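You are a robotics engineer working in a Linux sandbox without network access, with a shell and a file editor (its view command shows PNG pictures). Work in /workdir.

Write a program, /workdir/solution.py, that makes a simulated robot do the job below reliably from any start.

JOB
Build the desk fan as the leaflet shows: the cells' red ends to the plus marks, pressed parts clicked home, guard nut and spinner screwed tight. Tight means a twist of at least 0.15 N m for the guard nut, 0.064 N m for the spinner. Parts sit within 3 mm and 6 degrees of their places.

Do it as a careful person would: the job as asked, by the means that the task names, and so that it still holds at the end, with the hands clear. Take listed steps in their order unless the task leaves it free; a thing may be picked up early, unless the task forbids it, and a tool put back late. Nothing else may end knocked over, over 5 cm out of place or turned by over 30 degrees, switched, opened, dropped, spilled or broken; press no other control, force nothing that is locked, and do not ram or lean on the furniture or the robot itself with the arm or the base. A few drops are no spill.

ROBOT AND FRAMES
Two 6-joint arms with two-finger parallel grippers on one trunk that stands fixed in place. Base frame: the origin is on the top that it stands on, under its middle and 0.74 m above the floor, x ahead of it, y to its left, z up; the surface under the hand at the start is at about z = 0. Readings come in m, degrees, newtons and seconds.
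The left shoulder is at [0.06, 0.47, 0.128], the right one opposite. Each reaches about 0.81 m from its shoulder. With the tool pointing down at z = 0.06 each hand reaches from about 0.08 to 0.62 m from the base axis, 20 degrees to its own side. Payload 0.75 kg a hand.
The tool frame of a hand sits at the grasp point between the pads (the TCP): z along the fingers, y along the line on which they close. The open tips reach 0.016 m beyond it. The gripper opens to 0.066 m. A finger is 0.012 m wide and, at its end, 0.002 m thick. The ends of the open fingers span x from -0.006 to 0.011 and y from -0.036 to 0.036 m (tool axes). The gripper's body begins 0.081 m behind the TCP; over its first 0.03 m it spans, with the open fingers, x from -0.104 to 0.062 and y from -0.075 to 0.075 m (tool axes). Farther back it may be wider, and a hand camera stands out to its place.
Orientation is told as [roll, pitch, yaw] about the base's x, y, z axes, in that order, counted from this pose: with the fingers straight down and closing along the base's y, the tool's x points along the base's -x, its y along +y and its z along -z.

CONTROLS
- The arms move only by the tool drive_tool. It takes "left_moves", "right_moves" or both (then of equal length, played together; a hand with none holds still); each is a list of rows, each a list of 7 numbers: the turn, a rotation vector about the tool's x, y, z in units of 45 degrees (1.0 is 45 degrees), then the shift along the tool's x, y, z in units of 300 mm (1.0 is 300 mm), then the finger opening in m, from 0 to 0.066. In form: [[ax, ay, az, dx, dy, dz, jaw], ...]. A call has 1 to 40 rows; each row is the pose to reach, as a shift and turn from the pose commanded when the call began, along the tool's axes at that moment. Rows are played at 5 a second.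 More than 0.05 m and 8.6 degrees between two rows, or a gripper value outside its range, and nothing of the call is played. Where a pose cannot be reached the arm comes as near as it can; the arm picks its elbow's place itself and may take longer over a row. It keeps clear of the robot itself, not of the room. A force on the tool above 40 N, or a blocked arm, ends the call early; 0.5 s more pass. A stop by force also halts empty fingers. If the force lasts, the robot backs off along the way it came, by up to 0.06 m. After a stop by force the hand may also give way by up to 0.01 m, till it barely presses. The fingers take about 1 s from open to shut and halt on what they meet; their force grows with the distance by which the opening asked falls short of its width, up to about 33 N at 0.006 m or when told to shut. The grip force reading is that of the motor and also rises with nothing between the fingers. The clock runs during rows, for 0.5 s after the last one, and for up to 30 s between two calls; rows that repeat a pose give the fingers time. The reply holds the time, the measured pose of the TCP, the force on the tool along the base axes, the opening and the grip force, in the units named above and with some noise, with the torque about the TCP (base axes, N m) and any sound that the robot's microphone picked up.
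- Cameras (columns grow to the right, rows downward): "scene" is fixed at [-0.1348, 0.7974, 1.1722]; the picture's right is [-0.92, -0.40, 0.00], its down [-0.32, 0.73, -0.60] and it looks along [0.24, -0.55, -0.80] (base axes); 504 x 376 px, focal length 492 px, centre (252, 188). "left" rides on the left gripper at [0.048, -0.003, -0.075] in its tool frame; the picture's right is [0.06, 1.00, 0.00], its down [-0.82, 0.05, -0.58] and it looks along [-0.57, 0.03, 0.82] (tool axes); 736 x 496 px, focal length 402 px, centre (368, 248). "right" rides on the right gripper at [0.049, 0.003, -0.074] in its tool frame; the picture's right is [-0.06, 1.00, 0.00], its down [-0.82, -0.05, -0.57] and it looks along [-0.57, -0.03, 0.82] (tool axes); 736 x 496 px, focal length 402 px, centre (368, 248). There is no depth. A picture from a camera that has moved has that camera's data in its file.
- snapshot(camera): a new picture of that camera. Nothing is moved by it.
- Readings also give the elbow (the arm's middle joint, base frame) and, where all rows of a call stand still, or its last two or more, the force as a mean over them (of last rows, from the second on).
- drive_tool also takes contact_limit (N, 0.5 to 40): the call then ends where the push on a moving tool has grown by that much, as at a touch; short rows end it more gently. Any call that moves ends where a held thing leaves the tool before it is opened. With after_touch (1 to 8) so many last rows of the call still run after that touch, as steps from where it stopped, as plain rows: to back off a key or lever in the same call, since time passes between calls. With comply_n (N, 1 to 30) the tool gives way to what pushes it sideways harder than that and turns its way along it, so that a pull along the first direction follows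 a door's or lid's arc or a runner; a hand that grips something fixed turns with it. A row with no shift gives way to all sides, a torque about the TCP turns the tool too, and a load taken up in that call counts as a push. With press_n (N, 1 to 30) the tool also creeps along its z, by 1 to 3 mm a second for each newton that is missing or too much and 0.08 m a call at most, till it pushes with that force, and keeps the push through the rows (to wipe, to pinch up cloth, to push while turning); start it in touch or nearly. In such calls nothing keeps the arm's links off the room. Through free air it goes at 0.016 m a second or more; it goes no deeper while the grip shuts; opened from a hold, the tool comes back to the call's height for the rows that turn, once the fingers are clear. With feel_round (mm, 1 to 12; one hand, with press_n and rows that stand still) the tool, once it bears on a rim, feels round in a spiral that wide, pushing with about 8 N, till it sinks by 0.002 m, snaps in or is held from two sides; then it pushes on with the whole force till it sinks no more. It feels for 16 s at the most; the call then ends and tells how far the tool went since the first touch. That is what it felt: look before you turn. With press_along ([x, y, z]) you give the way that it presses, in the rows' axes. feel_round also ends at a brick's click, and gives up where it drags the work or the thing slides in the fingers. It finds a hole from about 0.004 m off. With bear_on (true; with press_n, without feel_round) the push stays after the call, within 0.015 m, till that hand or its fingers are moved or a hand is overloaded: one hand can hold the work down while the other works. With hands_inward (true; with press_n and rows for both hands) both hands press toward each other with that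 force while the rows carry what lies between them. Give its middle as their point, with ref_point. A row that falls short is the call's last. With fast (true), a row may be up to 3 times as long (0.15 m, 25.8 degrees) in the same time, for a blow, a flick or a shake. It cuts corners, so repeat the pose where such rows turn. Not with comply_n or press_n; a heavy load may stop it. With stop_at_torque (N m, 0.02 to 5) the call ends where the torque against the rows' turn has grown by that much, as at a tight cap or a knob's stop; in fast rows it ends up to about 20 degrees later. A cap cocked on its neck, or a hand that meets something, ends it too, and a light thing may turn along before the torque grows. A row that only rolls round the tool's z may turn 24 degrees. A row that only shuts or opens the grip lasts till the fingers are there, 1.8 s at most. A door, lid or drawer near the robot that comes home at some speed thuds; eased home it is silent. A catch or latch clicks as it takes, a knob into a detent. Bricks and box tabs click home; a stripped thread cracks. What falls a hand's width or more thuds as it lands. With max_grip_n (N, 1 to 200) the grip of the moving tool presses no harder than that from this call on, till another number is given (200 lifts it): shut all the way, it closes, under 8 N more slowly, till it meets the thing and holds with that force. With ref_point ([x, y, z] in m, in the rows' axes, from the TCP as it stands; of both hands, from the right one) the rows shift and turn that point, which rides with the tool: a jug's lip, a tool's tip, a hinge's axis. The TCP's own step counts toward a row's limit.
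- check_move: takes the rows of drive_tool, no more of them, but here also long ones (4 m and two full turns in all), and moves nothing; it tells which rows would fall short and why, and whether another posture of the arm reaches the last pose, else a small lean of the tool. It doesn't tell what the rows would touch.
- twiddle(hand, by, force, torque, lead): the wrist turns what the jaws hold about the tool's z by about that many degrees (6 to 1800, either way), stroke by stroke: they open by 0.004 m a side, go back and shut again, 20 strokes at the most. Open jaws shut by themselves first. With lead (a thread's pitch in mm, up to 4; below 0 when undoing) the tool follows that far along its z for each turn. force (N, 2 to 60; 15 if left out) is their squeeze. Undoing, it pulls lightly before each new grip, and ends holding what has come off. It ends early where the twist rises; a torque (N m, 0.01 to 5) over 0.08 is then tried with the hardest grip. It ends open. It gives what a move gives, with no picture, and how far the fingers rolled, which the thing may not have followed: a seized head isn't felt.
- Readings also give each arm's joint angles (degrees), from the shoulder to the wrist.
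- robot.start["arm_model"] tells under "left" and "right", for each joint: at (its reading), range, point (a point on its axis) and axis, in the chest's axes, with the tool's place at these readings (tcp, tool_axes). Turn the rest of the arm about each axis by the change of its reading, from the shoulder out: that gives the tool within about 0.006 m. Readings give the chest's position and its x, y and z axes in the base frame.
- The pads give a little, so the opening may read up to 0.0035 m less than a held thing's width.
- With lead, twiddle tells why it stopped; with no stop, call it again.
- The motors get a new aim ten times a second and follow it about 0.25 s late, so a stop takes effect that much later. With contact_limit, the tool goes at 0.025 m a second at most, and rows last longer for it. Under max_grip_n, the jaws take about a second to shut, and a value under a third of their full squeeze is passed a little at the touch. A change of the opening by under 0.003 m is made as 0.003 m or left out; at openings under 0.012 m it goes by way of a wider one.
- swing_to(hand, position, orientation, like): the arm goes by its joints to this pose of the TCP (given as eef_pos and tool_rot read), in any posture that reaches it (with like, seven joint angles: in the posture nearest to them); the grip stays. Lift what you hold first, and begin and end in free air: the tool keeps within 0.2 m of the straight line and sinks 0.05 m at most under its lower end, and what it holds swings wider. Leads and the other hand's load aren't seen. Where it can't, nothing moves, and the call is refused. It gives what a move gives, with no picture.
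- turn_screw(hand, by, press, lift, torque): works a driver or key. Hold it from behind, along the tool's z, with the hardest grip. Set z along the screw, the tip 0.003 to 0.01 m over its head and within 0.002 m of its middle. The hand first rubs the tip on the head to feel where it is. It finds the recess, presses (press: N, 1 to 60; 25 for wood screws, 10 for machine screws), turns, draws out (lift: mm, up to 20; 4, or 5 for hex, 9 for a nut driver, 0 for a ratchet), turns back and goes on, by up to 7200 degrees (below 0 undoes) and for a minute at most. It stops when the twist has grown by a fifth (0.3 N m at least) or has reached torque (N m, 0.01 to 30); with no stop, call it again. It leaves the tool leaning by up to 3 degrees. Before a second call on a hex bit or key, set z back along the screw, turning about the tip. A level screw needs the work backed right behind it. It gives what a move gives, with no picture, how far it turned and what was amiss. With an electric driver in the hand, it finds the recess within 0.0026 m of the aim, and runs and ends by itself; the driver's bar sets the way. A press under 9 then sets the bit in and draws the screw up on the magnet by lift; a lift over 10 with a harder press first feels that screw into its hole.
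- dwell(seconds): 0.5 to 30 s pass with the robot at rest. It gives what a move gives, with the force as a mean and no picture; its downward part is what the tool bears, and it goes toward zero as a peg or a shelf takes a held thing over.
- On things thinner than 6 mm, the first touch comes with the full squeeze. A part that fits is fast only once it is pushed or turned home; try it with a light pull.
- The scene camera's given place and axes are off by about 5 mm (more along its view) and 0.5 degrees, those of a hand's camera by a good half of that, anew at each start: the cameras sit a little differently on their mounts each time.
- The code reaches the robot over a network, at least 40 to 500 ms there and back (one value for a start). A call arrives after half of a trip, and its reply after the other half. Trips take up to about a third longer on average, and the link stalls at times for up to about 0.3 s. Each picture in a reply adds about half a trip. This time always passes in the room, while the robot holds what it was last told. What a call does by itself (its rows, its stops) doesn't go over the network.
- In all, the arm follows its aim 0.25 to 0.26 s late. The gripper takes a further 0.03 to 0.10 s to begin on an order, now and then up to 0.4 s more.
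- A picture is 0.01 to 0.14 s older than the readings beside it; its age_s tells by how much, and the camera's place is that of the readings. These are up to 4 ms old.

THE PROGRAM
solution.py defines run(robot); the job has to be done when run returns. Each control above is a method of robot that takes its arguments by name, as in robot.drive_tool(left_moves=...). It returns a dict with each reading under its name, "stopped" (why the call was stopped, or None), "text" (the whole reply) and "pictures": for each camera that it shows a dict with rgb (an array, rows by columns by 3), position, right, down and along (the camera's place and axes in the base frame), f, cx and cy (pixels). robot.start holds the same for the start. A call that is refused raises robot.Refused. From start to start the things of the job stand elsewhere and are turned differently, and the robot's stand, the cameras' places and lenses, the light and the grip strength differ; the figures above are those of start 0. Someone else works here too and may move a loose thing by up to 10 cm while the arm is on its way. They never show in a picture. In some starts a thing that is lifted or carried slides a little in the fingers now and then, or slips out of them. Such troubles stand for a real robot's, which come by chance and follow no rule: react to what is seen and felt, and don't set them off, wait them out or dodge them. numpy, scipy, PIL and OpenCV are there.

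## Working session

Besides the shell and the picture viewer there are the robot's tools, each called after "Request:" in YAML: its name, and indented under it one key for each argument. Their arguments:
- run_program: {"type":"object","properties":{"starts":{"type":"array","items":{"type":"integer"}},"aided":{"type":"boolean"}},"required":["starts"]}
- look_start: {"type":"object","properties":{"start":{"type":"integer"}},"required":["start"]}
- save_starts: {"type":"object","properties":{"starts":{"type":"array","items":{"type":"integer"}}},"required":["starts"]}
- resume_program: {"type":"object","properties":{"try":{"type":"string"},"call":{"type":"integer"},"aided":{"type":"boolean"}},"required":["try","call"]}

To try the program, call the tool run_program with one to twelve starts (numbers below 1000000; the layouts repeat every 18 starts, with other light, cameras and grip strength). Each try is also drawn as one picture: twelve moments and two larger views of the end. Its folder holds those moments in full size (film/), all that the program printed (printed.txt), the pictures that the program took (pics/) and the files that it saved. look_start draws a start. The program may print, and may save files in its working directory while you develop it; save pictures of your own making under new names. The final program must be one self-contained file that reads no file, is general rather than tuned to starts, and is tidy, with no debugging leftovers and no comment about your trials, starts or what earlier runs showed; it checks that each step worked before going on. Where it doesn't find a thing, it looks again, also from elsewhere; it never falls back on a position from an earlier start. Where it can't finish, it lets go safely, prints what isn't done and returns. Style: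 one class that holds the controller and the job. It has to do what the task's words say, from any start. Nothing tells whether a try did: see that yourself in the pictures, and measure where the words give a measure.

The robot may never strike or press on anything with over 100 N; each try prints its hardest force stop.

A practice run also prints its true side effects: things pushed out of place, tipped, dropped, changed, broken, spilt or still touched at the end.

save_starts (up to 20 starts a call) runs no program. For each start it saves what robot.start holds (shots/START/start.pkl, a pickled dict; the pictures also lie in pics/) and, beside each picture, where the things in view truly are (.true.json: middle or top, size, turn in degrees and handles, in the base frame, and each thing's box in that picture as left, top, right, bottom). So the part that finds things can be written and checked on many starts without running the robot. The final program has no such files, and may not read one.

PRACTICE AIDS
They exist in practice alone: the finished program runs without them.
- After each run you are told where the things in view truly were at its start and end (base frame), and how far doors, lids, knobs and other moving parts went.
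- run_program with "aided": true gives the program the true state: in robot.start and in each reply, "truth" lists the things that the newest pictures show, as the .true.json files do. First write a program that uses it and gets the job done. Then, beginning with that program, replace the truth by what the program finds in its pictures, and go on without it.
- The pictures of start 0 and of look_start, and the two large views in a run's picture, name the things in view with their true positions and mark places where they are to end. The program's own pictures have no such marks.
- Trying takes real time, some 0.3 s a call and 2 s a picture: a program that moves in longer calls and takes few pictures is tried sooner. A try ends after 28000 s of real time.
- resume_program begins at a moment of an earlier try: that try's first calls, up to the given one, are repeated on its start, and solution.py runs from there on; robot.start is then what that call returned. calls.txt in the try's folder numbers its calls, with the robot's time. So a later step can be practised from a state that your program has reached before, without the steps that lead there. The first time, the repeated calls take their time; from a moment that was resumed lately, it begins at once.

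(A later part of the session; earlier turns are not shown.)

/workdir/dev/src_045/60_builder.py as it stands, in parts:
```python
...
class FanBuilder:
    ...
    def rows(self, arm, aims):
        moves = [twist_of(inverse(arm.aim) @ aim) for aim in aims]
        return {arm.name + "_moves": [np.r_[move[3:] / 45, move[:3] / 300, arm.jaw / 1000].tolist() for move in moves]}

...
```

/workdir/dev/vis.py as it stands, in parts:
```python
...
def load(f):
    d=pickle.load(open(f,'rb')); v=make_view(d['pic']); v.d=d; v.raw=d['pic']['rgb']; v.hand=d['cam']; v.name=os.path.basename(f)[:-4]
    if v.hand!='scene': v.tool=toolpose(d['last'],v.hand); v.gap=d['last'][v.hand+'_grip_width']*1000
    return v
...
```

Request:
run_program:
  starts: [432,433,434,435,436,437,438,439,440,441,442,443]
  aided: false

```text
start 432: the program ran to its end; ended at 1733 s after 1021 calls; force stops 0; side effects: none; picture: runs/045_start432/film.png
truly, at the start (base frame, m): weighted foot middle [0.365, 0.078, 0.017], turned -88.0 degrees; back guard middle [0.401, 0.257, 0.022], turned -91.0 degrees; three-blade propeller middle [0.319, 0.436, 0.01], turned 154.0 degrees; front guard middle [0.393, -0.106, 0.021], turned -86.0 degrees; long cell middle [0.202, 0.291, 0.009], turned 166.0 degrees; long cell middle [0.135, 0.03, 0.009], turned 43.0 degrees; battery lid middle [0.15, 0.124, 0.009], turned 155.0 degrees; speed knob middle [0.216, 0.338, 0.007], turned 164.0 degrees; yoke middle [0.155, -0.051, 0.029], turned -52.0 degrees; motor pod middle [0.208, -0.362, 0.044], turned 18.0 degrees; guard nut middle [0.131, -0.199, 0.006], turned -144.0 degrees; spinner middle [0.121, -0.275, 0.008], turned 92.0 degrees; rim clip middle [0.246, -0.142, 0.007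], turned 133.0 degrees; rim clip middle [0.465, 0.015, 0.007], turned 144.0 degrees; centre cap middle [0.42, -0.284, 0.005], turned 126.0 degrees; long cell rest middle [0.275, 0.205, 0.004], turned -90.0 degrees
truly, at the end (base frame, m): weighted foot middle [0.27, 0.035, 0.017], turned -180.0 degrees; back guard middle [0.27, 0.002, 0.114], turned -180.0 degrees; three-blade propeller middle [0.269, -0.002, 0.119], turned -180.0 degrees; front guard middle [0.269, 0.002, 0.145], turned -180.0 degrees; battery lid middle [0.269, 0.065, 0.024], turned 180.0 degrees; speed knob middle [0.222, -0.019, 0.029], turned 123.0 degrees; yoke middle [0.27, 0.002, 0.05], turned 0.0 degrees; motor pod middle [0.27, 0.002, 0.092], turned -180.0 degrees; guard nut middle [0.27, 0.002, 0.101], turned 167.0 degrees; spinner middle [0.27, 0.002, 0.137], turned 18.0 degrees; rim clip middle [0.193, 0.002, 0.135], turned -68.0 degrees; rim clip middle [0.347, 0.003, 0.135], turned -177.0 degrees; centre cap middle [0.269, 0.002, 0.165], turned 166.0 degrees; scent pad middle [0.31, 0.58, 0.005], turned -90.0 degrees; scent cap middle [0.365, 0.615, 0.007], turned -90.0 degrees; speed wheel middle [0.31, 0.65, 0.006], turned -90.0 degrees
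Trouble with fitting the cell: the cell is not where it was.
The fan is built.

start 433: the program ran to its end; ended at 1832 s after 1114 calls; force stops 0; side effects: none; picture: runs/045_start433/film.png
truly, at the start (base frame, m): weighted foot middle [0.365, 0.08, 0.017], turned -87.0 degrees; back guard middle [0.415, 0.255, 0.022], turned -90.0 degrees; three-blade propeller middle [0.492, 0.446, 0.01], turned -124.0 degrees; front guard middle [0.415, -0.115, 0.021], turned -90.0 degrees; long cell middle [0.21, -0.132, 0.009], turned 143.0 degrees; long cell middle [0.268, 0.359, 0.009], turned 100.0 degrees; battery lid middle [0.208, 0.068, 0.009], turned -46.0 degrees; yoke middle [0.515, -0.281, 0.029], turned 164.0 degrees; motor pod middle [0.294, -0.215, 0.044], turned 99.0 degrees; guard nut middle [0.489, -0.388, 0.006], turned -138.0 degrees; spinner middle [0.393, -0.243, 0.008], turned -105.0 degrees; rim clip middle [0.435, -0.264, 0.007], turned -15.0 degrees; centre cap middle [0.158, -0.205, 0.005], turned -63.0 degrees; yoke rest middle [0.275, -0.065, 0.006], turned -90.0 degrees; desk fan leaflet middle [0.589, 0.07, 0.133], turned -90.0 degrees
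truly, at the end (base frame, m): weighted foot middle [0.245, 0.032, 0.017], turned -179.0 degrees; back guard middle [0.245, -0.001, 0.114], turned -179.0 degrees; front guard middle [0.245, -0.001, 0.145], turned -179.0 degrees; battery lid middle [0.244, 0.062, 0.024], turned 1.0 degrees; yoke middle [0.245, -0.001, 0.05], turned -179.0 degrees; motor pod middle [0.245, -0.001, 0.092], turned 1.0 degrees; guard nut middle [0.245, -0.001, 0.101], turned -120.0 degrees; spinner middle [0.245, -0.001, 0.137], turned -82.0 degrees; rim clip middle [0.322, 0.0, 0.135], turned -32.0 degrees; centre cap middle [0.245, -0.001, 0.165], turned -94.0 degrees; scent cap middle [0.365, 0.615, 0.007], turned -90.0 degrees; back grille middle [0.445, 0.63, 0.015], turned -90.0 degrees; short cell middle [0.32, 0.725, 0.013], turned -90.0 degrees; short cell rest middle [0.32, 0.725, 0.004], turned 0.0 degrees; handle cover middle [0.43, 0.725, 0.01], turned -93.0 degrees; yoke rest middle [0.275, -0.065, 0.006], turned -90.0 degrees
Trouble with fitting the cell: the cell does not go in.
Trouble with fitting the cap: the cap is not where it was.
The fan is built.

start 434: the program ran to its end; ended at 2036 s after 988 calls; force stops 0; side effects: none; picture: runs/045_start434/film.png
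truly, at the start (base frame, m): weighted foot middle [0.243, 0.025, 0.017], turned 66.0 degrees; back guard middle [0.415, 0.205, 0.022], turned -90.0 degrees; three-blade propeller middle [0.542, 0.433, 0.01], turned 104.0 degrees; front guard middle [0.399, -0.169, 0.021], turned -87.0 degrees; long cell middle [0.341, 0.364, 0.009], turned 178.0 degrees; battery lid middle [0.125, 0.17, 0.009], turned 4.0 degrees; speed knob middle [0.444, 0.352, 0.007], turned -139.0 degrees; yoke middle [0.426, 0.071, 0.029], turned 157.0 degrees; motor pod middle [0.338, -0.326, 0.044], turned 0.0 degrees; guard nut middle [0.392, -0.402, 0.006], turned 171.0 degrees; spinner middle [0.529, -0.3, 0.008], turned 127.0 degrees; rim clip middle [0.269, -0.21, 0.007], turned -166.0 degrees; rim clip middle [0.2, -0.215, 0.007], turned -107.0 degrees; centre cap middle [0.524, -0.403, 0.005], turned 89.0 degrees; yoke rest middle [0.275, -0.115, 0.006], turned -90.0 degrees; long cell rest middle [0.275, 0.155, 0.004], turned -90.0 degrees
truly, at the end (base frame, m): weighted foot middle [0.241, 0.037, 0.017], turned -180.0 degrees; back guard middle [0.241, 0.003, 0.114], turned -179.0 degrees; three-blade propeller middle [0.244, 0.005, 0.119], turned -59.0 degrees; front guard middle [0.241, 0.003, 0.145], turned -179.0 degrees; battery lid middle [0.24, 0.067, 0.024], turned 0.0 degrees; yoke middle [0.241, 0.004, 0.05], turned -180.0 degrees; motor pod middle [0.241, 0.004, 0.092], turned 0.0 degrees; guard nut middle [0.241, 0.004, 0.101], turned -136.0 degrees; spinner middle [0.241, 0.004, 0.137], turned 115.0 degrees; rim clip middle [0.317, 0.005, 0.135], turned 136.0 degrees; rim clip middle [0.164, 0.002, 0.135], turned -163.0 degrees; centre cap middle [0.241, 0.003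, 0.165], turned 170.0 degrees; back grille middle [0.445, 0.58, 0.015], turned -90.0 degrees; short cell middle [0.32, 0.675, 0.013], turned -90.0 degrees; short cell rest middle [0.32, 0.675, 0.004], turned 0.0 degrees; handle cover middle [0.43, 0.675, 0.01], turned -93.0 degrees
The fan is built.

start 435: the program ran to its end; ended at 1780 s after 1038 calls; force stops 0; side effects: none; picture: runs/045_start435/film.png
truly, at the start (base frame, m): weighted foot middle [0.242, 0.069, 0.017], turned 125.0 degrees; back guard middle [0.412, 0.263, 0.022], turned -89.0 degrees; three-blade propeller middle [0.436, 0.449, 0.01], turned 33.0 degrees; front guard middle [0.402, -0.126, 0.021], turned -90.0 degrees; long cell middle [0.065, 0.123, 0.009], turned 89.0 degrees; long cell middle [0.175, 0.224, 0.009], turned -67.0 degrees; battery lid middle [0.078, 0.275, 0.009], turned -35.0 degrees; speed knob middle [0.217, 0.358, 0.007], turned -47.0 degrees; yoke middle [0.229, -0.326, 0.029], turned -77.0 degrees; motor pod middle [0.44, 0.107, 0.044], turned -73.0 degrees; guard nut middle [0.069, -0.15, 0.006], turned -21.0 degrees; spinner middle [0.169, -0.052, 0.008], turned 101.0 degrees; rim clip middle [0.399, -0.268, 0.007], turned -111.0 degrees; centre cap middle [0.259, -0.171, 0.005], turned 85.0 degrees; yoke rest middle [0.275, -0.065, 0.006], turned -90.0 degrees; long cell rest middle [0.284, 0.211, 0.004], turned -85.0 degrees
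truly, at the end (base frame, m): weighted foot middle [0.232, 0.037, 0.017], turned 179.0 degrees; back guard middle [0.231, 0.005, 0.114], turned 179.0 degrees; three-blade propeller middle [0.231, 0.0, 0.119], turned 179.0 degrees; front guard middle [0.231, 0.004, 0.145], turned -1.0 degrees; battery lid middle [0.232, 0.067, 0.024], turned -1.0 degrees; speed knob middle [0.184, -0.016, 0.029], turned -87.0 degrees; yoke middle [0.232, 0.004, 0.05], turned 179.0 degrees; motor pod middle [0.232, 0.004, 0.092], turned -1.0 degrees; guard nut middle [0.232, 0.004, 0.101], turned -48.0 degrees; spinner middle [0.232, 0.004, 0.137], turned 146.0 degrees; rim clip middle [0.155, 0.005, 0.135], turned 41.0 degrees; rim clip middle [0.308, 0.004, 0.135], turned -133.0 degrees; centre cap middle [0.231, 0.004, 0.165], turned 102.0 degrees; scent pad middle [0.31, 0.58, 0.005], turned -90.0 degrees; scent cap middle [0.365, 0.615, 0.007], turned -90.0 degrees; speed wheel middle [0.31, 0.65, 0.006], turned -90.0 degrees
The fan is built.

start 436: the program ran to its end; ended at 2054 s after 1177 calls; force stops 0; side effects: none; picture: runs/045_start436/film.png
truly, at the start (base frame, m): weighted foot middle [0.329, 0.073, 0.017], turned 83.0 degrees; back guard middle [0.415, 0.255, 0.022], turned -90.0 degrees; three-blade propeller middle [0.315, 0.471, 0.01], turned -84.0 degrees; front guard middle [0.382, -0.102, 0.021], turned -86.0 degrees; long cell middle [0.104, 0.201, 0.009], turned 167.0 degrees; long cell middle [0.2, 0.138, 0.009], turned -23.0 degrees; battery lid middle [0.106, 0.285, 0.009], turned -97.0 degrees; speed knob middle [0.442, 0.139, 0.007], turned 112.0 degrees; yoke middle [0.389, -0.25, 0.029], turned -173.0 degrees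; motor pod middle [0.298, -0.269, 0.044], turned -111.0 degrees; guard nut middle [0.216, -0.155, 0.006], turned -6.0 degrees; spinner middle [0.384, -0.319, 0.008], turned -83.0 degrees; rim clip middle [0.331, -0.339, 0.007], turned -152.0 degrees; rim clip middle [0.485, -0.206, 0.007], turned -155.0 degrees; centre cap middle [0.547, -0.205, 0.005], turned -38.0 degrees; long cell rest middle [0.275, 0.205, 0.004], turned -90.0 degrees
truly, at the end (base frame, m): weighted foot middle [0.241, 0.033, 0.017], turned 179.0 degrees; back guard middle [0.24, 0.001, 0.114], turned 179.0 degrees; three-blade propeller middle [0.244, 0.002, 0.119], turned -61.0 degrees; front guard middle [0.24, 0.0, 0.145], turned 179.0 degrees; battery lid middle [0.241, 0.063, 0.024], turned -1.0 degrees; yoke middle [0.24, 0.0, 0.05], turned 179.0 degrees; motor pod middle [0.24, 0.0, 0.092], turned 179.0 degrees; guard nut middle [0.24, 0.0, 0.101], turned -12.0 degrees; spinner middle [0.24, 0.0, 0.137], turned -58.0 degrees; rim clip middle [0.317, -0.001, 0.135], turned 163.0 degrees; centre cap middle [0.24, 0.0, 0.165], turned -2.0 degrees; scent cap middle [0.365, 0.615, 0.007], turned -90.0 degrees; long cell rest middle [0.275, 0.205, 0.004], turned -90.0 degrees; back grille middle [0.445, 0.63, 0.015], turned -90.0 degrees; short cell middle [0.32, 0.725, 0.013], turned -90.0 degrees; short cell rest middle [0.32, 0.725, 0.004], turned 0.0 degrees
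Trouble with fitting the cell: the cell does not go in.
Trouble with fitting the lid: the lid is not where it was.
The fan is built.

start 437: the program ran to its end; ended at 1752 s after 1030 calls; force stops 0; side effects: none; picture: runs/045_start437/film.png
truly, at the start (base frame, m): weighted foot middle [0.15, 0.071, 0.017], turned 6.0 degrees; back guard middle [0.406, 0.25, 0.022], turned -89.0 degrees; three-blade propeller middle [0.326, 0.472, 0.01], turned 87.0 degrees; front guard middle [0.415, -0.115, 0.021], turned -90.0 degrees; long cell middle [0.213, 0.499, 0.009], turned -108.0 degrees; long cell middle [0.181, 0.234, 0.009], turned -121.0 degrees; battery lid middle [0.426, 0.077, 0.009], turned -105.0 degrees; speed knob middle [0.233, 0.382, 0.007], turned -114.0 degrees; yoke middle [0.317, 0.072, 0.029], turned 4.0 degrees; motor pod middle [0.335, -0.258, 0.044], turned -101.0 degrees; guard nut middle [0.599, -0.236, 0.006], turned -115.0 degrees; spinner middle [0.287, -0.392, 0.008], turned 151.0 degrees; rim clip middle [0.324, -0.344, 0.007], turned 96.0 degrees; rim clip middle [0.549, -0.228, 0.007], turned -178.0 degrees; centre cap middle [0.387, -0.427, 0.005], turned -112.0 degrees; yoke rest middle [0.275, -0.065, 0.006], turned -90.0 degrees
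truly, at the end (base frame, m): weighted foot middle [0.234, 0.037, 0.017], turned 180.0 degrees; back guard middle [0.234, 0.004, 0.114], turned -179.0 degrees; three-blade propeller middle [0.23, 0.006, 0.119], turned 67.0 degrees; front guard middle [0.234, 0.004, 0.145], turned -179.0 degrees; battery lid middle [0.234, 0.067, 0.024], turned 0.0 degrees; speed knob middle [0.185, -0.016, 0.029], turned -171.0 degrees; yoke middle [0.234, 0.004, 0.05], turned 180.0 degrees; motor pod middle [0.234, 0.004, 0.092], turned 180.0 degrees; guard nut middle [0.234, 0.004, 0.101], turned 14.0 degrees; spinner middle [0.234, 0.004, 0.137], turned 177.0 degrees; rim clip middle [0.157, 0.003, 0.135], turned 77.0 degrees; rim clip middle [0.311, 0.005, 0.135], turned 163.0 degrees; centre cap middle [0.234, 0.004, 0.165], turned -34.0 degrees; scent pad middle [0.31, 0.58, 0.005], turned -90.0 degrees; scent cap middle [0.365, 0.615, 0.007], turned -90.0 degrees; long cell rest middle [0.275, 0.205, 0.004], turned -90.0 degrees
Trouble with fitting the cell: the cell is not where it was.
The fan is built.

start 438: the program ran to its end; ended at 2104 s after 1243 calls; force stops 0; side effects: none; picture: runs/045_start438/film.png
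truly, at the start (base frame, m): weighted foot middle [0.307, 0.025, 0.017], turned -97.0 degrees; back guard middle [0.365, 0.205, 0.022], turned -90.0 degrees; three-blade propeller middle [0.369, 0.409, 0.01], turned -82.0 degrees; front guard middle [0.349, -0.196, 0.021], turned -97.0 degrees; long cell middle [0.253, 0.343, 0.009], turned 60.0 degrees; long cell middle [0.102, 0.059, 0.009], turned 114.0 degrees; battery lid middle [0.061, 0.284, 0.009], turned -112.0 degrees; speed knob middle [0.205, 0.223, 0.007], turned 13.0 degrees; yoke middle [0.153, -0.032, 0.029], turned -178.0 degrees; motor pod middle [0.071, -0.271, 0.044], turned -42.0 degrees; guard nut middle [0.242, -0.398, 0.006], turned 134.0 degrees; spinner middle [0.441, -0.429, 0.008], turned 143.0 degrees; rim clip middle [0.052, -0.149, 0.007], turned -124.0 degrees; rim clip middle [0.28, -0.326, 0.007], turned -56.0 degrees; centre cap middle [0.138, -0.119, 0.005], turned 57.0 degrees; desk fan leaflet middle [0.539, 0.02, 0.133], turned -90.0 degrees
truly, at the end (base frame, m): weighted foot middle [0.269, 0.032, 0.017], turned 179.0 degrees; back guard middle [0.269, -0.001, 0.114], turned 179.0 degrees; three-blade propeller middle [0.272, 0.001, 0.119], turned -58.0 degrees; front guard middle [0.268, -0.001, 0.145], turned 179.0 degrees; battery lid middle [0.27, 0.062, 0.024], turned -1.0 degrees; speed knob middle [0.22, -0.021, 0.029], turned -6.0 degrees; yoke middle [0.269, -0.001, 0.05], turned 179.0 degrees; motor pod middle [0.269, -0.001, 0.092], turned 179.0 degrees; guard nut middle [0.269, -0.001, 0.101], turned 149.0 degrees; spinner middle [0.269, -0.001, 0.137], turned 149.0 degrees; rim clip middle [0.192, 0.0, 0.135], turned -23.0 degrees; rim clip middle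 [0.346, -0.002, 0.135], turned 81.0 degrees; centre cap middle [0.268, -0.001, 0.165], turned 32.0 degrees; scent cap middle [0.315, 0.565, 0.007], turned -90.0 degrees; back grille middle [0.395, 0.58, 0.015], turned -90.0 degrees; short cell middle [0.27, 0.675, 0.013], turned -90.0 degrees
Trouble with fitting the pod: the pod does not go in.
Trouble with fitting the front guard: the front guard sits askew.
The fan is built.

start 439: the program ran to its end; ended at 2066 s after 1185 calls; force stops 0; side effects: none; picture: runs/045_start439/film.png
truly, at the start (base frame, m): weighted foot middle [0.338, 0.08, 0.017], turned 80.0 degrees; back guard middle [0.415, 0.255, 0.022], turned -90.0 degrees; three-blade propeller middle [0.345, 0.481, 0.01], turned 77.0 degrees; front guard middle [0.398, -0.116, 0.021], turned -98.0 degrees; long cell middle [0.255, 0.205, 0.013], turned -90.0 degrees; long cell middle [0.147, 0.071, 0.009], turned -97.0 degrees; battery lid middle [0.242, 0.289, 0.009], turned -171.0 degrees; speed knob middle [0.216, 0.12, 0.007], turned -179.0 degrees; yoke middle [0.287, -0.285, 0.029], turned 104.0 degrees; motor pod middle [0.203, -0.303, 0.044], turned -82.0 degrees; guard nut middle [0.359, -0.307, 0.006], turned 106.0 degrees; spinner middle [0.556, -0.281, 0.008], turned 78.0 degrees; rim clip middle [0.336, -0.248, 0.007], turned 42.0 degrees; centre cap middle [0.211, 0.013, 0.005], turned -84.0 degrees; yoke rest middle [0.275, -0.065, 0.006], turned -90.0 degrees; desk fan leaflet middle [0.592, 0.054, 0.133], turned -90.0 degrees
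truly, at the end (base frame, m): weighted foot middle [0.25, 0.038, 0.017], turned 179.0 degrees; back guard middle [0.249, 0.005, 0.114], turned -180.0 degrees; three-blade propeller middle [0.246, 0.008, 0.119], turned 59.0 degrees; front guard middle [0.249, 0.005, 0.145], turned -180.0 degrees; battery lid middle [0.25, 0.068, 0.024], turned 179.0 degrees; speed knob middle [0.201, -0.015, 0.029], turned 161.0 degrees; yoke middle [0.249, 0.005, 0.05], turned -1.0 degrees; motor pod middle [0.249, 0.005, 0.092], turned 179.0 degrees; guard nut middle [0.249, 0.005, 0.101], turned 123.0 degrees; spinner middle [0.249, 0.005, 0.137], turned 109.0 degrees; rim clip middle [0.326, 0.006, 0.135], turned -157.0 degrees; rim clip middle [0.172, 0.005, 0.135], turned 4.0 degrees; centre cap middle [0.249, 0.005, 0.165], turned 158.0 degrees; scent pad middle [0.31, 0.58, 0.005], turned -90.0 degrees; scent cap middle [0.365, 0.615, 0.007], turned -90.0 degrees; speed wheel middle [0.31, 0.65, 0.006], turned -90.0 degrees
Trouble with placing the foot: the foot is not on the site.
The fan is built.

start 440: the program ran to its end; ended at 1872 s after 1100 calls; force stops 0; side effects: none; picture: runs/045_start440/film.png
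truly, at the start (base frame, m): weighted foot middle [0.373, 0.076, 0.017], turned -4.0 degrees; back guard middle [0.415, 0.255, 0.022], turned -90.0 degrees; three-blade propeller middle [0.373, 0.47, 0.01], turned -154.0 degrees; front guard middle [0.397, -0.116, 0.021], turned 93.0 degrees; long cell middle [0.239, -0.007, 0.009], turned -171.0 degrees; long cell middle [0.096, 0.349, 0.009], turned 115.0 degrees; battery lid middle [0.219, 0.306, 0.009], turned -38.0 degrees; speed knob middle [0.254, 0.404, 0.007], turned -64.0 degrees; yoke middle [0.097, -0.217, 0.029], turned -6.0 degrees; motor pod middle [0.499, -0.337, 0.044], turned -109.0 degrees; guard nut middle [0.17, -0.169, 0.006], turned 176.0 degrees; spinner middle [0.428, -0.243, 0.008], turned -82.0 degrees; rim clip middle [0.342, -0.38, 0.007], turned -129.0 degrees; rim clip middle [0.359, -0.238, 0.007], turned 120.0 degrees; centre cap middle [0.104, 0.011, 0.005], turned 165.0 degrees; yoke rest middle [0.275, -0.065, 0.006], turned -90.0 degrees
truly, at the end (base frame, m): weighted foot middle [0.251, 0.031, 0.017], turned 180.0 degrees; back guard middle [0.251, -0.001, 0.114], turned 180.0 degrees; three-blade propeller middle [0.251, -0.006, 0.119], turned -180.0 degrees; front guard middle [0.251, -0.001, 0.145], turned 0.0 degrees; battery lid middle [0.251, 0.061, 0.024], turned 0.0 degrees; speed knob middle [0.203, -0.023, 0.029], turned -124.0 degrees; yoke middle [0.251, -0.002, 0.05], turned 0.0 degrees; motor pod middle [0.251, -0.002, 0.092], turned -180.0 degrees; guard nut middle [0.251, -0.002, 0.101], turned 150.0 degrees; rim clip middle [0.328, -0.001, 0.135], turned -150.0 degrees; rim clip middle [0.174, -0.001, 0.135], turned -100.0 degrees; centre cap middle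 [0.251, -0.001, 0.165], turned -54.0 degrees; scent cap middle [0.365, 0.615, 0.007], turned -90.0 degrees; long cell rest middle [0.275, 0.205, 0.004], turned -90.0 degrees; back grille middle [0.445, 0.63, 0.015], turned -90.0 degrees; short cell middle [0.32, 0.725, 0.013], turned -90.0 degrees
Trouble with fitting the cell: the cell does not go in.
The fan is built.

start 441: the program ran to its end; ended at 1859 s after 1079 calls; force stops 0; side effects: none; picture: runs/045_start441/film.png
truly, at the start (base frame, m): weighted foot middle [0.365, 0.026, 0.017], turned -98.0 degrees; back guard middle [0.465, 0.205, 0.022], turned -90.0 degrees; three-blade propeller middle [0.561, 0.434, 0.01], turned 77.0 degrees; front guard middle [0.437, -0.183, 0.021], turned -92.0 degrees; long cell middle [0.299, 0.41, 0.009], turned 176.0 degrees; long cell middle [0.351, 0.261, 0.009], turned 179.0 degrees; battery lid middle [0.217, 0.074, 0.009], turned 4.0 degrees; speed knob middle [0.224, 0.146, 0.007], turned 136.0 degrees; yoke middle [0.224, -0.126, 0.029], turned -4.0 degrees; motor pod middle [0.377, -0.458, 0.044], turned -30.0 degrees; guard nut middle [0.536, -0.329, 0.006], turned 59.0 degrees; spinner middle [0.307, -0.192, 0.008], turned -138.0 degrees; rim clip middle [0.302, -0.323, 0.007], turned -129.0 degrees; rim clip middle [0.49, -0.053, 0.007], turned 107.0 degrees; centre cap middle [0.444, -0.328, 0.005], turned -131.0 degrees; yoke rest middle [0.325, -0.115, 0.006], turned -90.0 degrees
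truly, at the end (base frame, m): weighted foot middle [0.237, 0.032, 0.017], turned 177.0 degrees; back guard middle [0.235, 0.0, 0.114], turned 177.0 degrees; three-blade propeller middle [0.232, 0.002, 0.119], turned 59.0 degrees; front guard middle [0.235, 0.0, 0.145], turned 177.0 degrees; battery lid middle [0.239, 0.062, 0.024], turned -3.0 degrees; speed knob middle [0.186, -0.019, 0.029], turned 124.0 degrees; yoke middle [0.235, -0.001, 0.05], turned -3.0 degrees; motor pod middle [0.235, -0.001, 0.092], turned -3.0 degrees; guard nut middle [0.235, -0.001, 0.101], turned 89.0 degrees; spinner middle [0.235, -0.001, 0.137], turned -117.0 degrees; rim clip middle [0.158, 0.004, 0.135], turned -170.0 degrees; rim clip middle [0.312, -0.004, 0.135], turned 123.0 degrees; centre cap middle [0.235, 0.0, 0.165], turned -72.0 degrees; scent pad middle [0.36, 0.53, 0.005], turned -90.0 degrees; speed wheel middle [0.36, 0.6, 0.006], turned -90.0 degrees; scent cap middle [0.415, 0.565, 0.007], turned -90.0 degrees
Trouble with finding the parts: not found: cap.
Trouble with fitting the yoke: the yoke slipped out of the fingers.
Trouble with fitting the clip: the clip slipped out of the fingers.
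Trouble with fitting the second clip: the clip lies on its side.
Trouble with fitting the second clip: the clip is not where it was.
The fan is built.

start 442: the program ran to its end; ended at 2422 s after 1260 calls; force stops 0; side effects: none; picture: runs/045_start442/film.png
truly, at the start (base frame, m): weighted foot middle [0.435, 0.082, 0.017], turned -80.0 degrees; back guard middle [0.465, 0.255, 0.022], turned -90.0 degrees; three-blade propeller middle [0.523, 0.423, 0.01], turned 101.0 degrees; front guard middle [0.456, -0.11, 0.021], turned 91.0 degrees; long cell middle [0.352, 0.294, 0.009], turned -32.0 degrees; long cell middle [0.282, 0.013, 0.009], turned -90.0 degrees; battery lid middle [0.257, 0.436, 0.009], turned 24.0 degrees; speed knob middle [0.383, 0.423, 0.007], turned -23.0 degrees; yoke middle [0.211, 0.187, 0.029], turned -35.0 degrees; motor pod middle [0.627, -0.21, 0.044], turned 14.0 degrees; guard nut middle [0.234, -0.046, 0.006], turned -103.0 degrees; spinner middle [0.47, -0.302, 0.008], turned -158.0 degrees; rim clip middle [0.378, -0.417, 0.007], turned 3.0 degrees; rim clip middle [0.291, -0.282, 0.007], turned -53.0 degrees; centre cap middle [0.265, -0.143, 0.005], turned 121.0 degrees; yoke rest middle [0.325, -0.065, 0.006], turned -90.0 degrees
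truly, at the end (base frame, m): weighted foot middle [0.242, 0.034, 0.017], turned -180.0 degrees; back guard middle [0.242, 0.001, 0.114], turned -179.0 degrees; three-blade propeller middle [0.245, 0.002, 0.119], turned -60.0 degrees; front guard middle [0.242, 0.0, 0.145], turned -179.0 degrees; battery lid middle [0.242, 0.064, 0.024], turned 0.0 degrees; speed knob middle [0.194, -0.02, 0.029], turned -101.0 degrees; yoke middle [0.242, 0.001, 0.05], turned 0.0 degrees; motor pod middle [0.242, 0.001, 0.092], turned 0.0 degrees; guard nut middle [0.242, 0.001, 0.101], turned -133.0 degrees; spinner middle [0.242, 0.001, 0.137], turned -123.0 degrees; rim clip middle [0.319, 0.002, 0.135], turned 4.0 degrees; rim clip middle [0.165, 0.0, 0.135], turned -92.0 degrees; centre cap middle [0.242, 0.0, 0.165], turned 137.0 degrees; long cell rest middle [0.325, 0.205, 0.004], turned -90.0 degrees; back grille middle [0.495, 0.63, 0.015], turned -90.0 degrees; short cell middle [0.37, 0.725, 0.013], turned -90.0 degrees
Trouble with fitting the second cell: the cell does not go in.
Trouble with fitting the second cell: the cell does not go in.
Trouble with fitting the second cell: the cell does not go in.
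The fan is built.

start 443: the program ran to its end; ended at 1828 s after 1087 calls; force stops 0; side effects: none; picture: runs/045_start443/film.png
truly, at the start (base frame, m): weighted foot middle [0.384, 0.011, 0.017], turned -90.0 degrees; back guard middle [0.455, 0.238, 0.022], turned -88.0 degrees; three-blade propeller middle [0.547, 0.449, 0.01], turned 36.0 degrees; front guard middle [0.451, -0.173, 0.021], turned -97.0 degrees; long cell middle [0.493, -0.017, 0.009], turned -98.0 degrees; long cell middle [0.181, 0.067, 0.009], turned -22.0 degrees; battery lid middle [0.205, 0.356, 0.009], turned 23.0 degrees; yoke middle [0.41, -0.319, 0.029], turned -106.0 degrees; motor pod middle [0.211, -0.278, 0.044], turned -71.0 degrees; guard nut middle [0.228, -0.384, 0.006], turned -164.0 degrees; spinner middle [0.305, -0.27, 0.008], turned -120.0 degrees; rim clip middle [0.328, -0.228, 0.007], turned -12.0 degrees; rim clip middle [0.574, -0.257, 0.007], turned -91.0 degrees; centre cap middle [0.567, -0.335, 0.005], turned -148.0 degrees; long cell rest middle [0.325, 0.155, 0.004], turned -90.0 degrees; yoke rest middle [0.325, -0.115, 0.006], turned -90.0 degrees
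truly, at the end (base frame, m): weighted foot middle [0.229, -0.044, 0.017], turned 0.0 degrees; back guard middle [0.229, -0.01, 0.114], turned -180.0 degrees; three-blade propeller middle [0.232, -0.013, 0.119], turned -117.0 degrees; front guard middle [0.229, -0.011, 0.145], turned -180.0 degrees; battery lid middle [0.229, -0.074, 0.024], turned -180.0 degrees; speed knob middle [0.277, 0.01, 0.029], turned -179.0 degrees; yoke middle [0.229, -0.011, 0.05], turned -180.0 degrees; motor pod middle [0.229, -0.011, 0.092], turned -180.0 degrees; guard nut middle [0.229, -0.011, 0.101], turned -162.0 degrees; spinner middle [0.229, -0.011, 0.137], turned -99.0 degrees; rim clip middle [0.306, -0.01, 0.135], turned -56.0 degrees; centre cap middle [0.229, -0.011, 0.165], turned -108.0 degrees; speed wheel middle [0.36, 0.6, 0.006], turned -90.0 degrees; scent cap middle [0.415, 0.565, 0.007], turned -90.0 degrees; short cell middle [0.37, 0.675, 0.013], turned -90.0 degrees; back grille middle [0.495, 0.58, 0.015], turned -90.0 degrees
Trouble with fitting the second cell: the cell is not where it was.
The fan is built.
```

```bash
cd /workdir; ls runs/045_start433 runs/045_start433/film; python -c "
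from PIL import Image; import glob
for f in sorted(glob.glob('runs/045_start433/film/*'))[-3:]+['runs/045_start433/film.png']: print(f, Image.open(f).size)"; cat dev/fmont.py
```

```text
runs/045_start433:
calls.txt
film
film.png
pics
printed.txt
solution.py

runs/045_start433/film:
00_0s.png
01_44s.png
02_131s.png
03_199s.png
04_308s.png
05_426s.png
06_649s.png
07_909s.png
08_1127s.png
09_1322s.png
10_1634s.png
11_1832s.png
runs/045_start433/film/09_1322s.png (640, 400)
runs/045_start433/film/10_1634s.png (640, 400)
runs/045_start433/film/11_1832s.png (640, 400)
runs/045_start433/film.png (1280, 1000)
import sys,glob,cv2,numpy as np,os
run,cols,sc=sys.argv[1],int(sys.argv[2]),float(sys.argv[3]); fs=sorted(glob.glob('/workdir/runs/%s/pics/*.png'%run))
sel=[]
for a in sys.argv[4:]:
    if ':' in a: i,j=a.split(':'); sel+=fs[int(i) if i else None:int(j) if j else None]
    else: sel+=[f for f in fs if os.path.basename(f).startswith(a+'_')]
ims=[]
for f in sel:
    im=cv2.resize(cv2.resize(cv2.imread(f),(736,496)),None,fx=sc,fy=sc,interpolation=cv2.INTER_AREA); cv2.putText(im,os.path.basename(f)[:-4],(4,14),0,0.5,(0,255,255),1); ims.append(im)
while len(ims)%cols: ims.append(0*ims[0])
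cv2.imwrite('/workdir/dev/m1.png',np.vstack([np.hstack(ims[i:i+cols]) for i in range(0,len(ims),cols)]))
```

View /workdir/runs/045_start433/film.png

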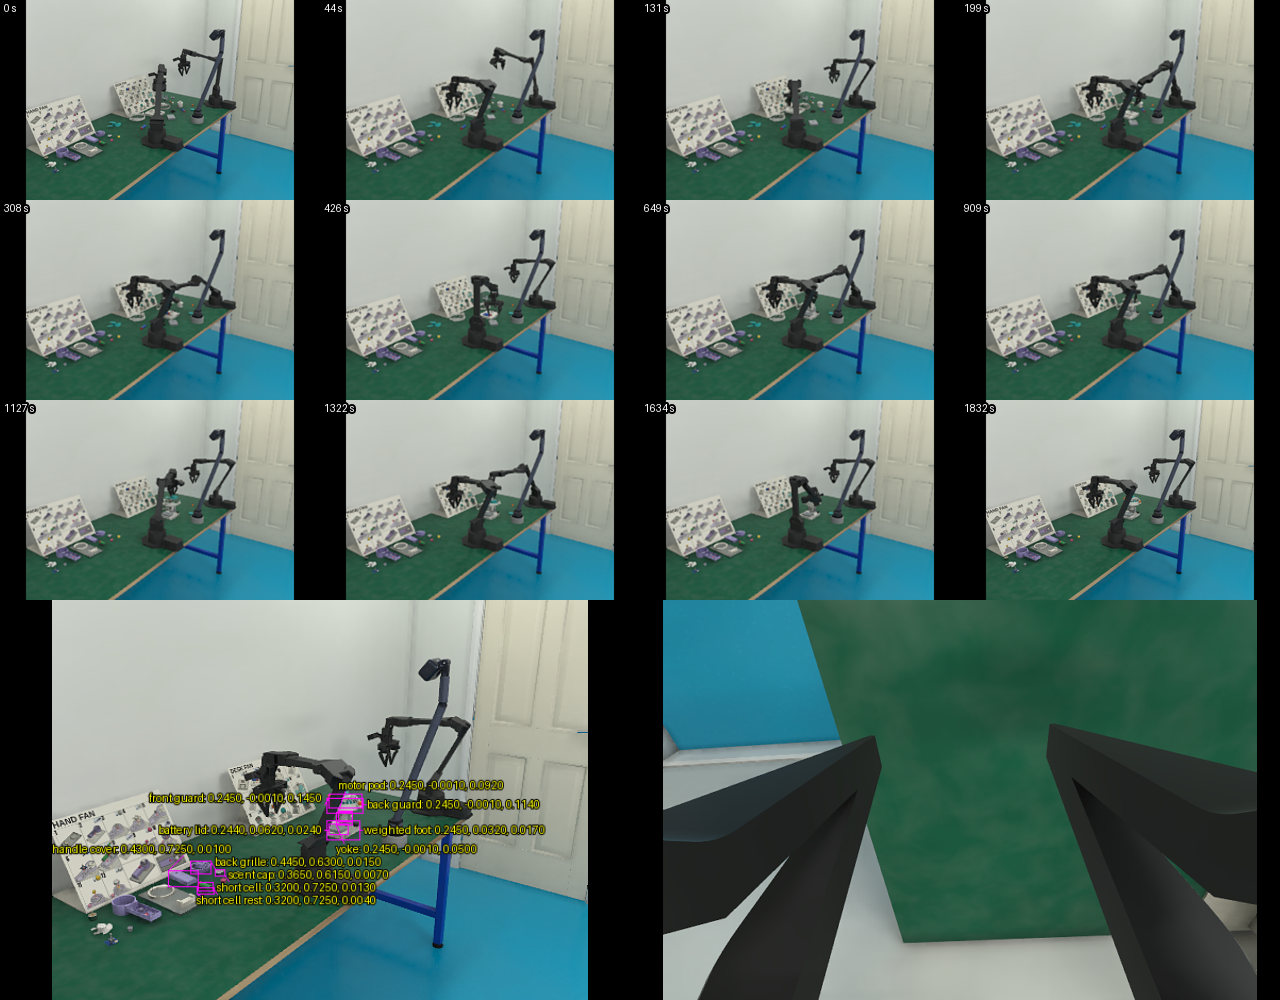

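```bash
cd /workdir; cat > dev/endpics.py <<'E'
import sys,glob,cv2,numpy as np,os
# rows = runs, columns = chosen pictures counted from the end
idx=[int(i) for i in sys.argv[1].split(',')]; sc=float(sys.argv[2]); rows=[]
for s in sys.argv[3:]:
    fs=sorted(f for f in glob.glob('/workdir/runs/%s/pics/*.png'%s) if 'scene' not in f); row=[]
    for i in idx:
        im=cv2.resize(cv2.resize(cv2.imread(fs[i]),(736,496)),None,fx=sc,fy=sc,interpolation=cv2.INTER_AREA)
        cv2.putText(im,s[-3:]+' '+os.path.basename(fs[i])[:-4],(4,14),0,0.5,(0,255,255),1); row.append(im)
    rows.append(np.hstack(row))
cv2.imwrite('/workdir/dev/m1.png',np.vstack(rows))
E
python dev/endpics.py -1,-3,-4,-5 0.6 045_start433 045_start434 045_start436 045_start440 045_start443; for s in 432 433 434 435 436 437 438 439 440 441 442 443; do ls runs/045_start$s/pics/*.png | wc -l; done | xargs
```

```text
147 160 139 144 161 155 174 167 165 185 182 157
```

View /workdir/dev/m1.png

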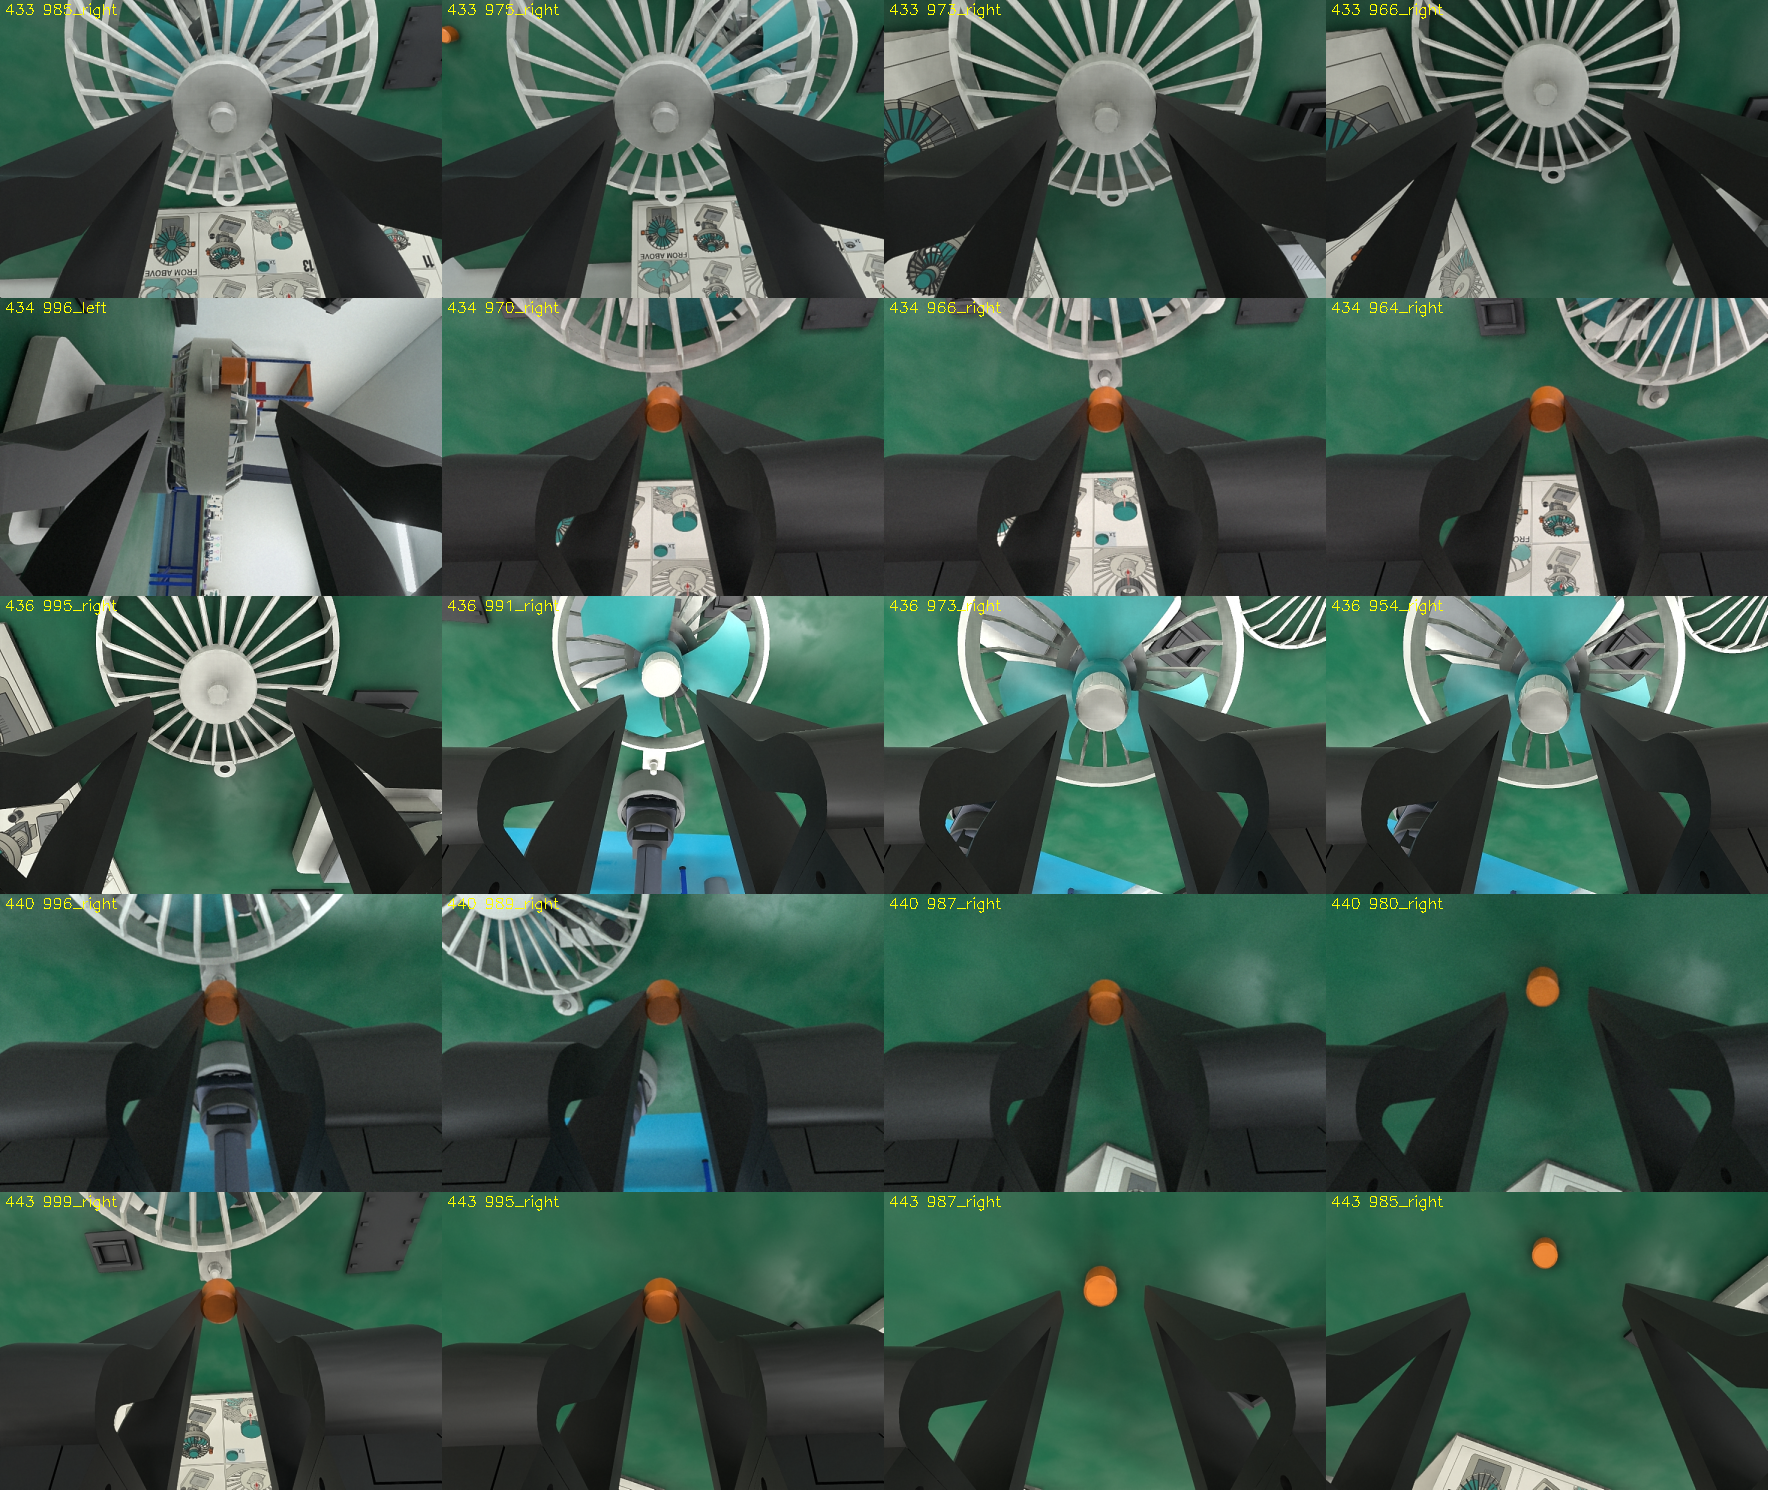

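```bash
cd /workdir; sed -i "s/fs=sorted(f for f in glob.glob('\/workdir\/runs\/%s\/pics\/\*.png'%s) if 'scene' not in f)/fs=sorted((f for f in glob.glob('\/workdir\/runs\/%s\/pics\/*.png'%s) if 'scene' not in f),key=lambda f:int(os.path.basename(f).split('_')[0]))/" dev/endpics.py; python - <<'E'
import glob,os,json,numpy as np,cv2
# the two level views of the clips and the last view, for every start
rows=[]
for s in range(432,444):
    fs=sorted((f for f in glob.glob('/workdir/runs/045_start%d/pics/*.png'%s) if 'scene' not in f),key=lambda f:int(os.path.basename(f).split('_')[0]))
    js=[json.load(open(f[:-4]+'.json')) if os.path.exists(f[:-4]+'.json') else None for f in fs]
    if s==432: print(js[-1])
    print(s,[os.path.basename(f)[:-4] for f in fs[-8:]])
E
python dev/endpics.py -1,-3 0.6 045_start432 045_start433 045_start434 045_start435 045_start436 045_start437; cp dev/m1.png dev/m2.png;  python dev/endpics.py -1,-3 0.6 045_start438 045_start439 045_start440 045_start441 045_start442 045_start443; python -c "
import cv2,numpy as np; cv2.imwrite('dev/m1.png',np.hstack([cv2.imread('dev/m2.png'),cv2.imread('dev/m1.png')]))"
```

```text
{'position': [0.2413, -0.0345, 0.271], 'right': [-0.8508, 0.5251, 0.0203], 'down': [0.43, 0.6736, 0.6011], 'along': [0.302, 0.5201, -0.7989], 'f': 401.7, 'cx': 368.0, 'cy': 248.0, 'age_s': 0.128}
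432 ['1012_left', '1020_left', '1033_right', '1035_right', '1045_right', '1047_right', '1049_right', '1058_right']
433 ['1129_right', '1131_right', '1133_right', '1135_right', '1143_right', '1145_right', '1147_right', '1155_right']
434 ['996_left', '1002_left', '1010_right', '1012_right', '1026_right', '1028_right', '1030_right', '1034_right']
435 ['1043_left', '1048_left', '1058_right', '1060_right', '1067_right', '1070_right', '1072_right', '1079_right']
436 ['1169_left', '1175_left', '1185_right', '1187_right', '1205_right', '1207_right', '1209_right', '1214_right']
437 ['1037_left', '1042_left', '1054_right', '1056_right', '1063_right', '1065_right', '1067_right', '1070_right']
438 ['1250_left', '1254_left', '1265_right', '1267_right', '1277_right', '1279_right', '1281_right', '1291_right']
439 ['1178_left', '1186_left', '1200_right', '1202_right', '1214_right', '1216_right', '1218_right', '1225_right']
440 ['1109_left', '1117_left', '1120_left', '1122_left', '1132_left', '1134_left', '1136_left', '1144_left']
441 ['1078_left', '1081_left', '1094_right', '1096_right', '1105_right', '1107_right', '1109_right', '1115_right']
442 ['1265_left', '1270_left', '1282_right', '1284_right', '1293_right', '1295_right', '1297_right', '1302_right']
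443 ['1087_right', '1092_right', '1101_right', '1103_right', '1112_right', '1114_right', '1116_right', '1123_right']
```

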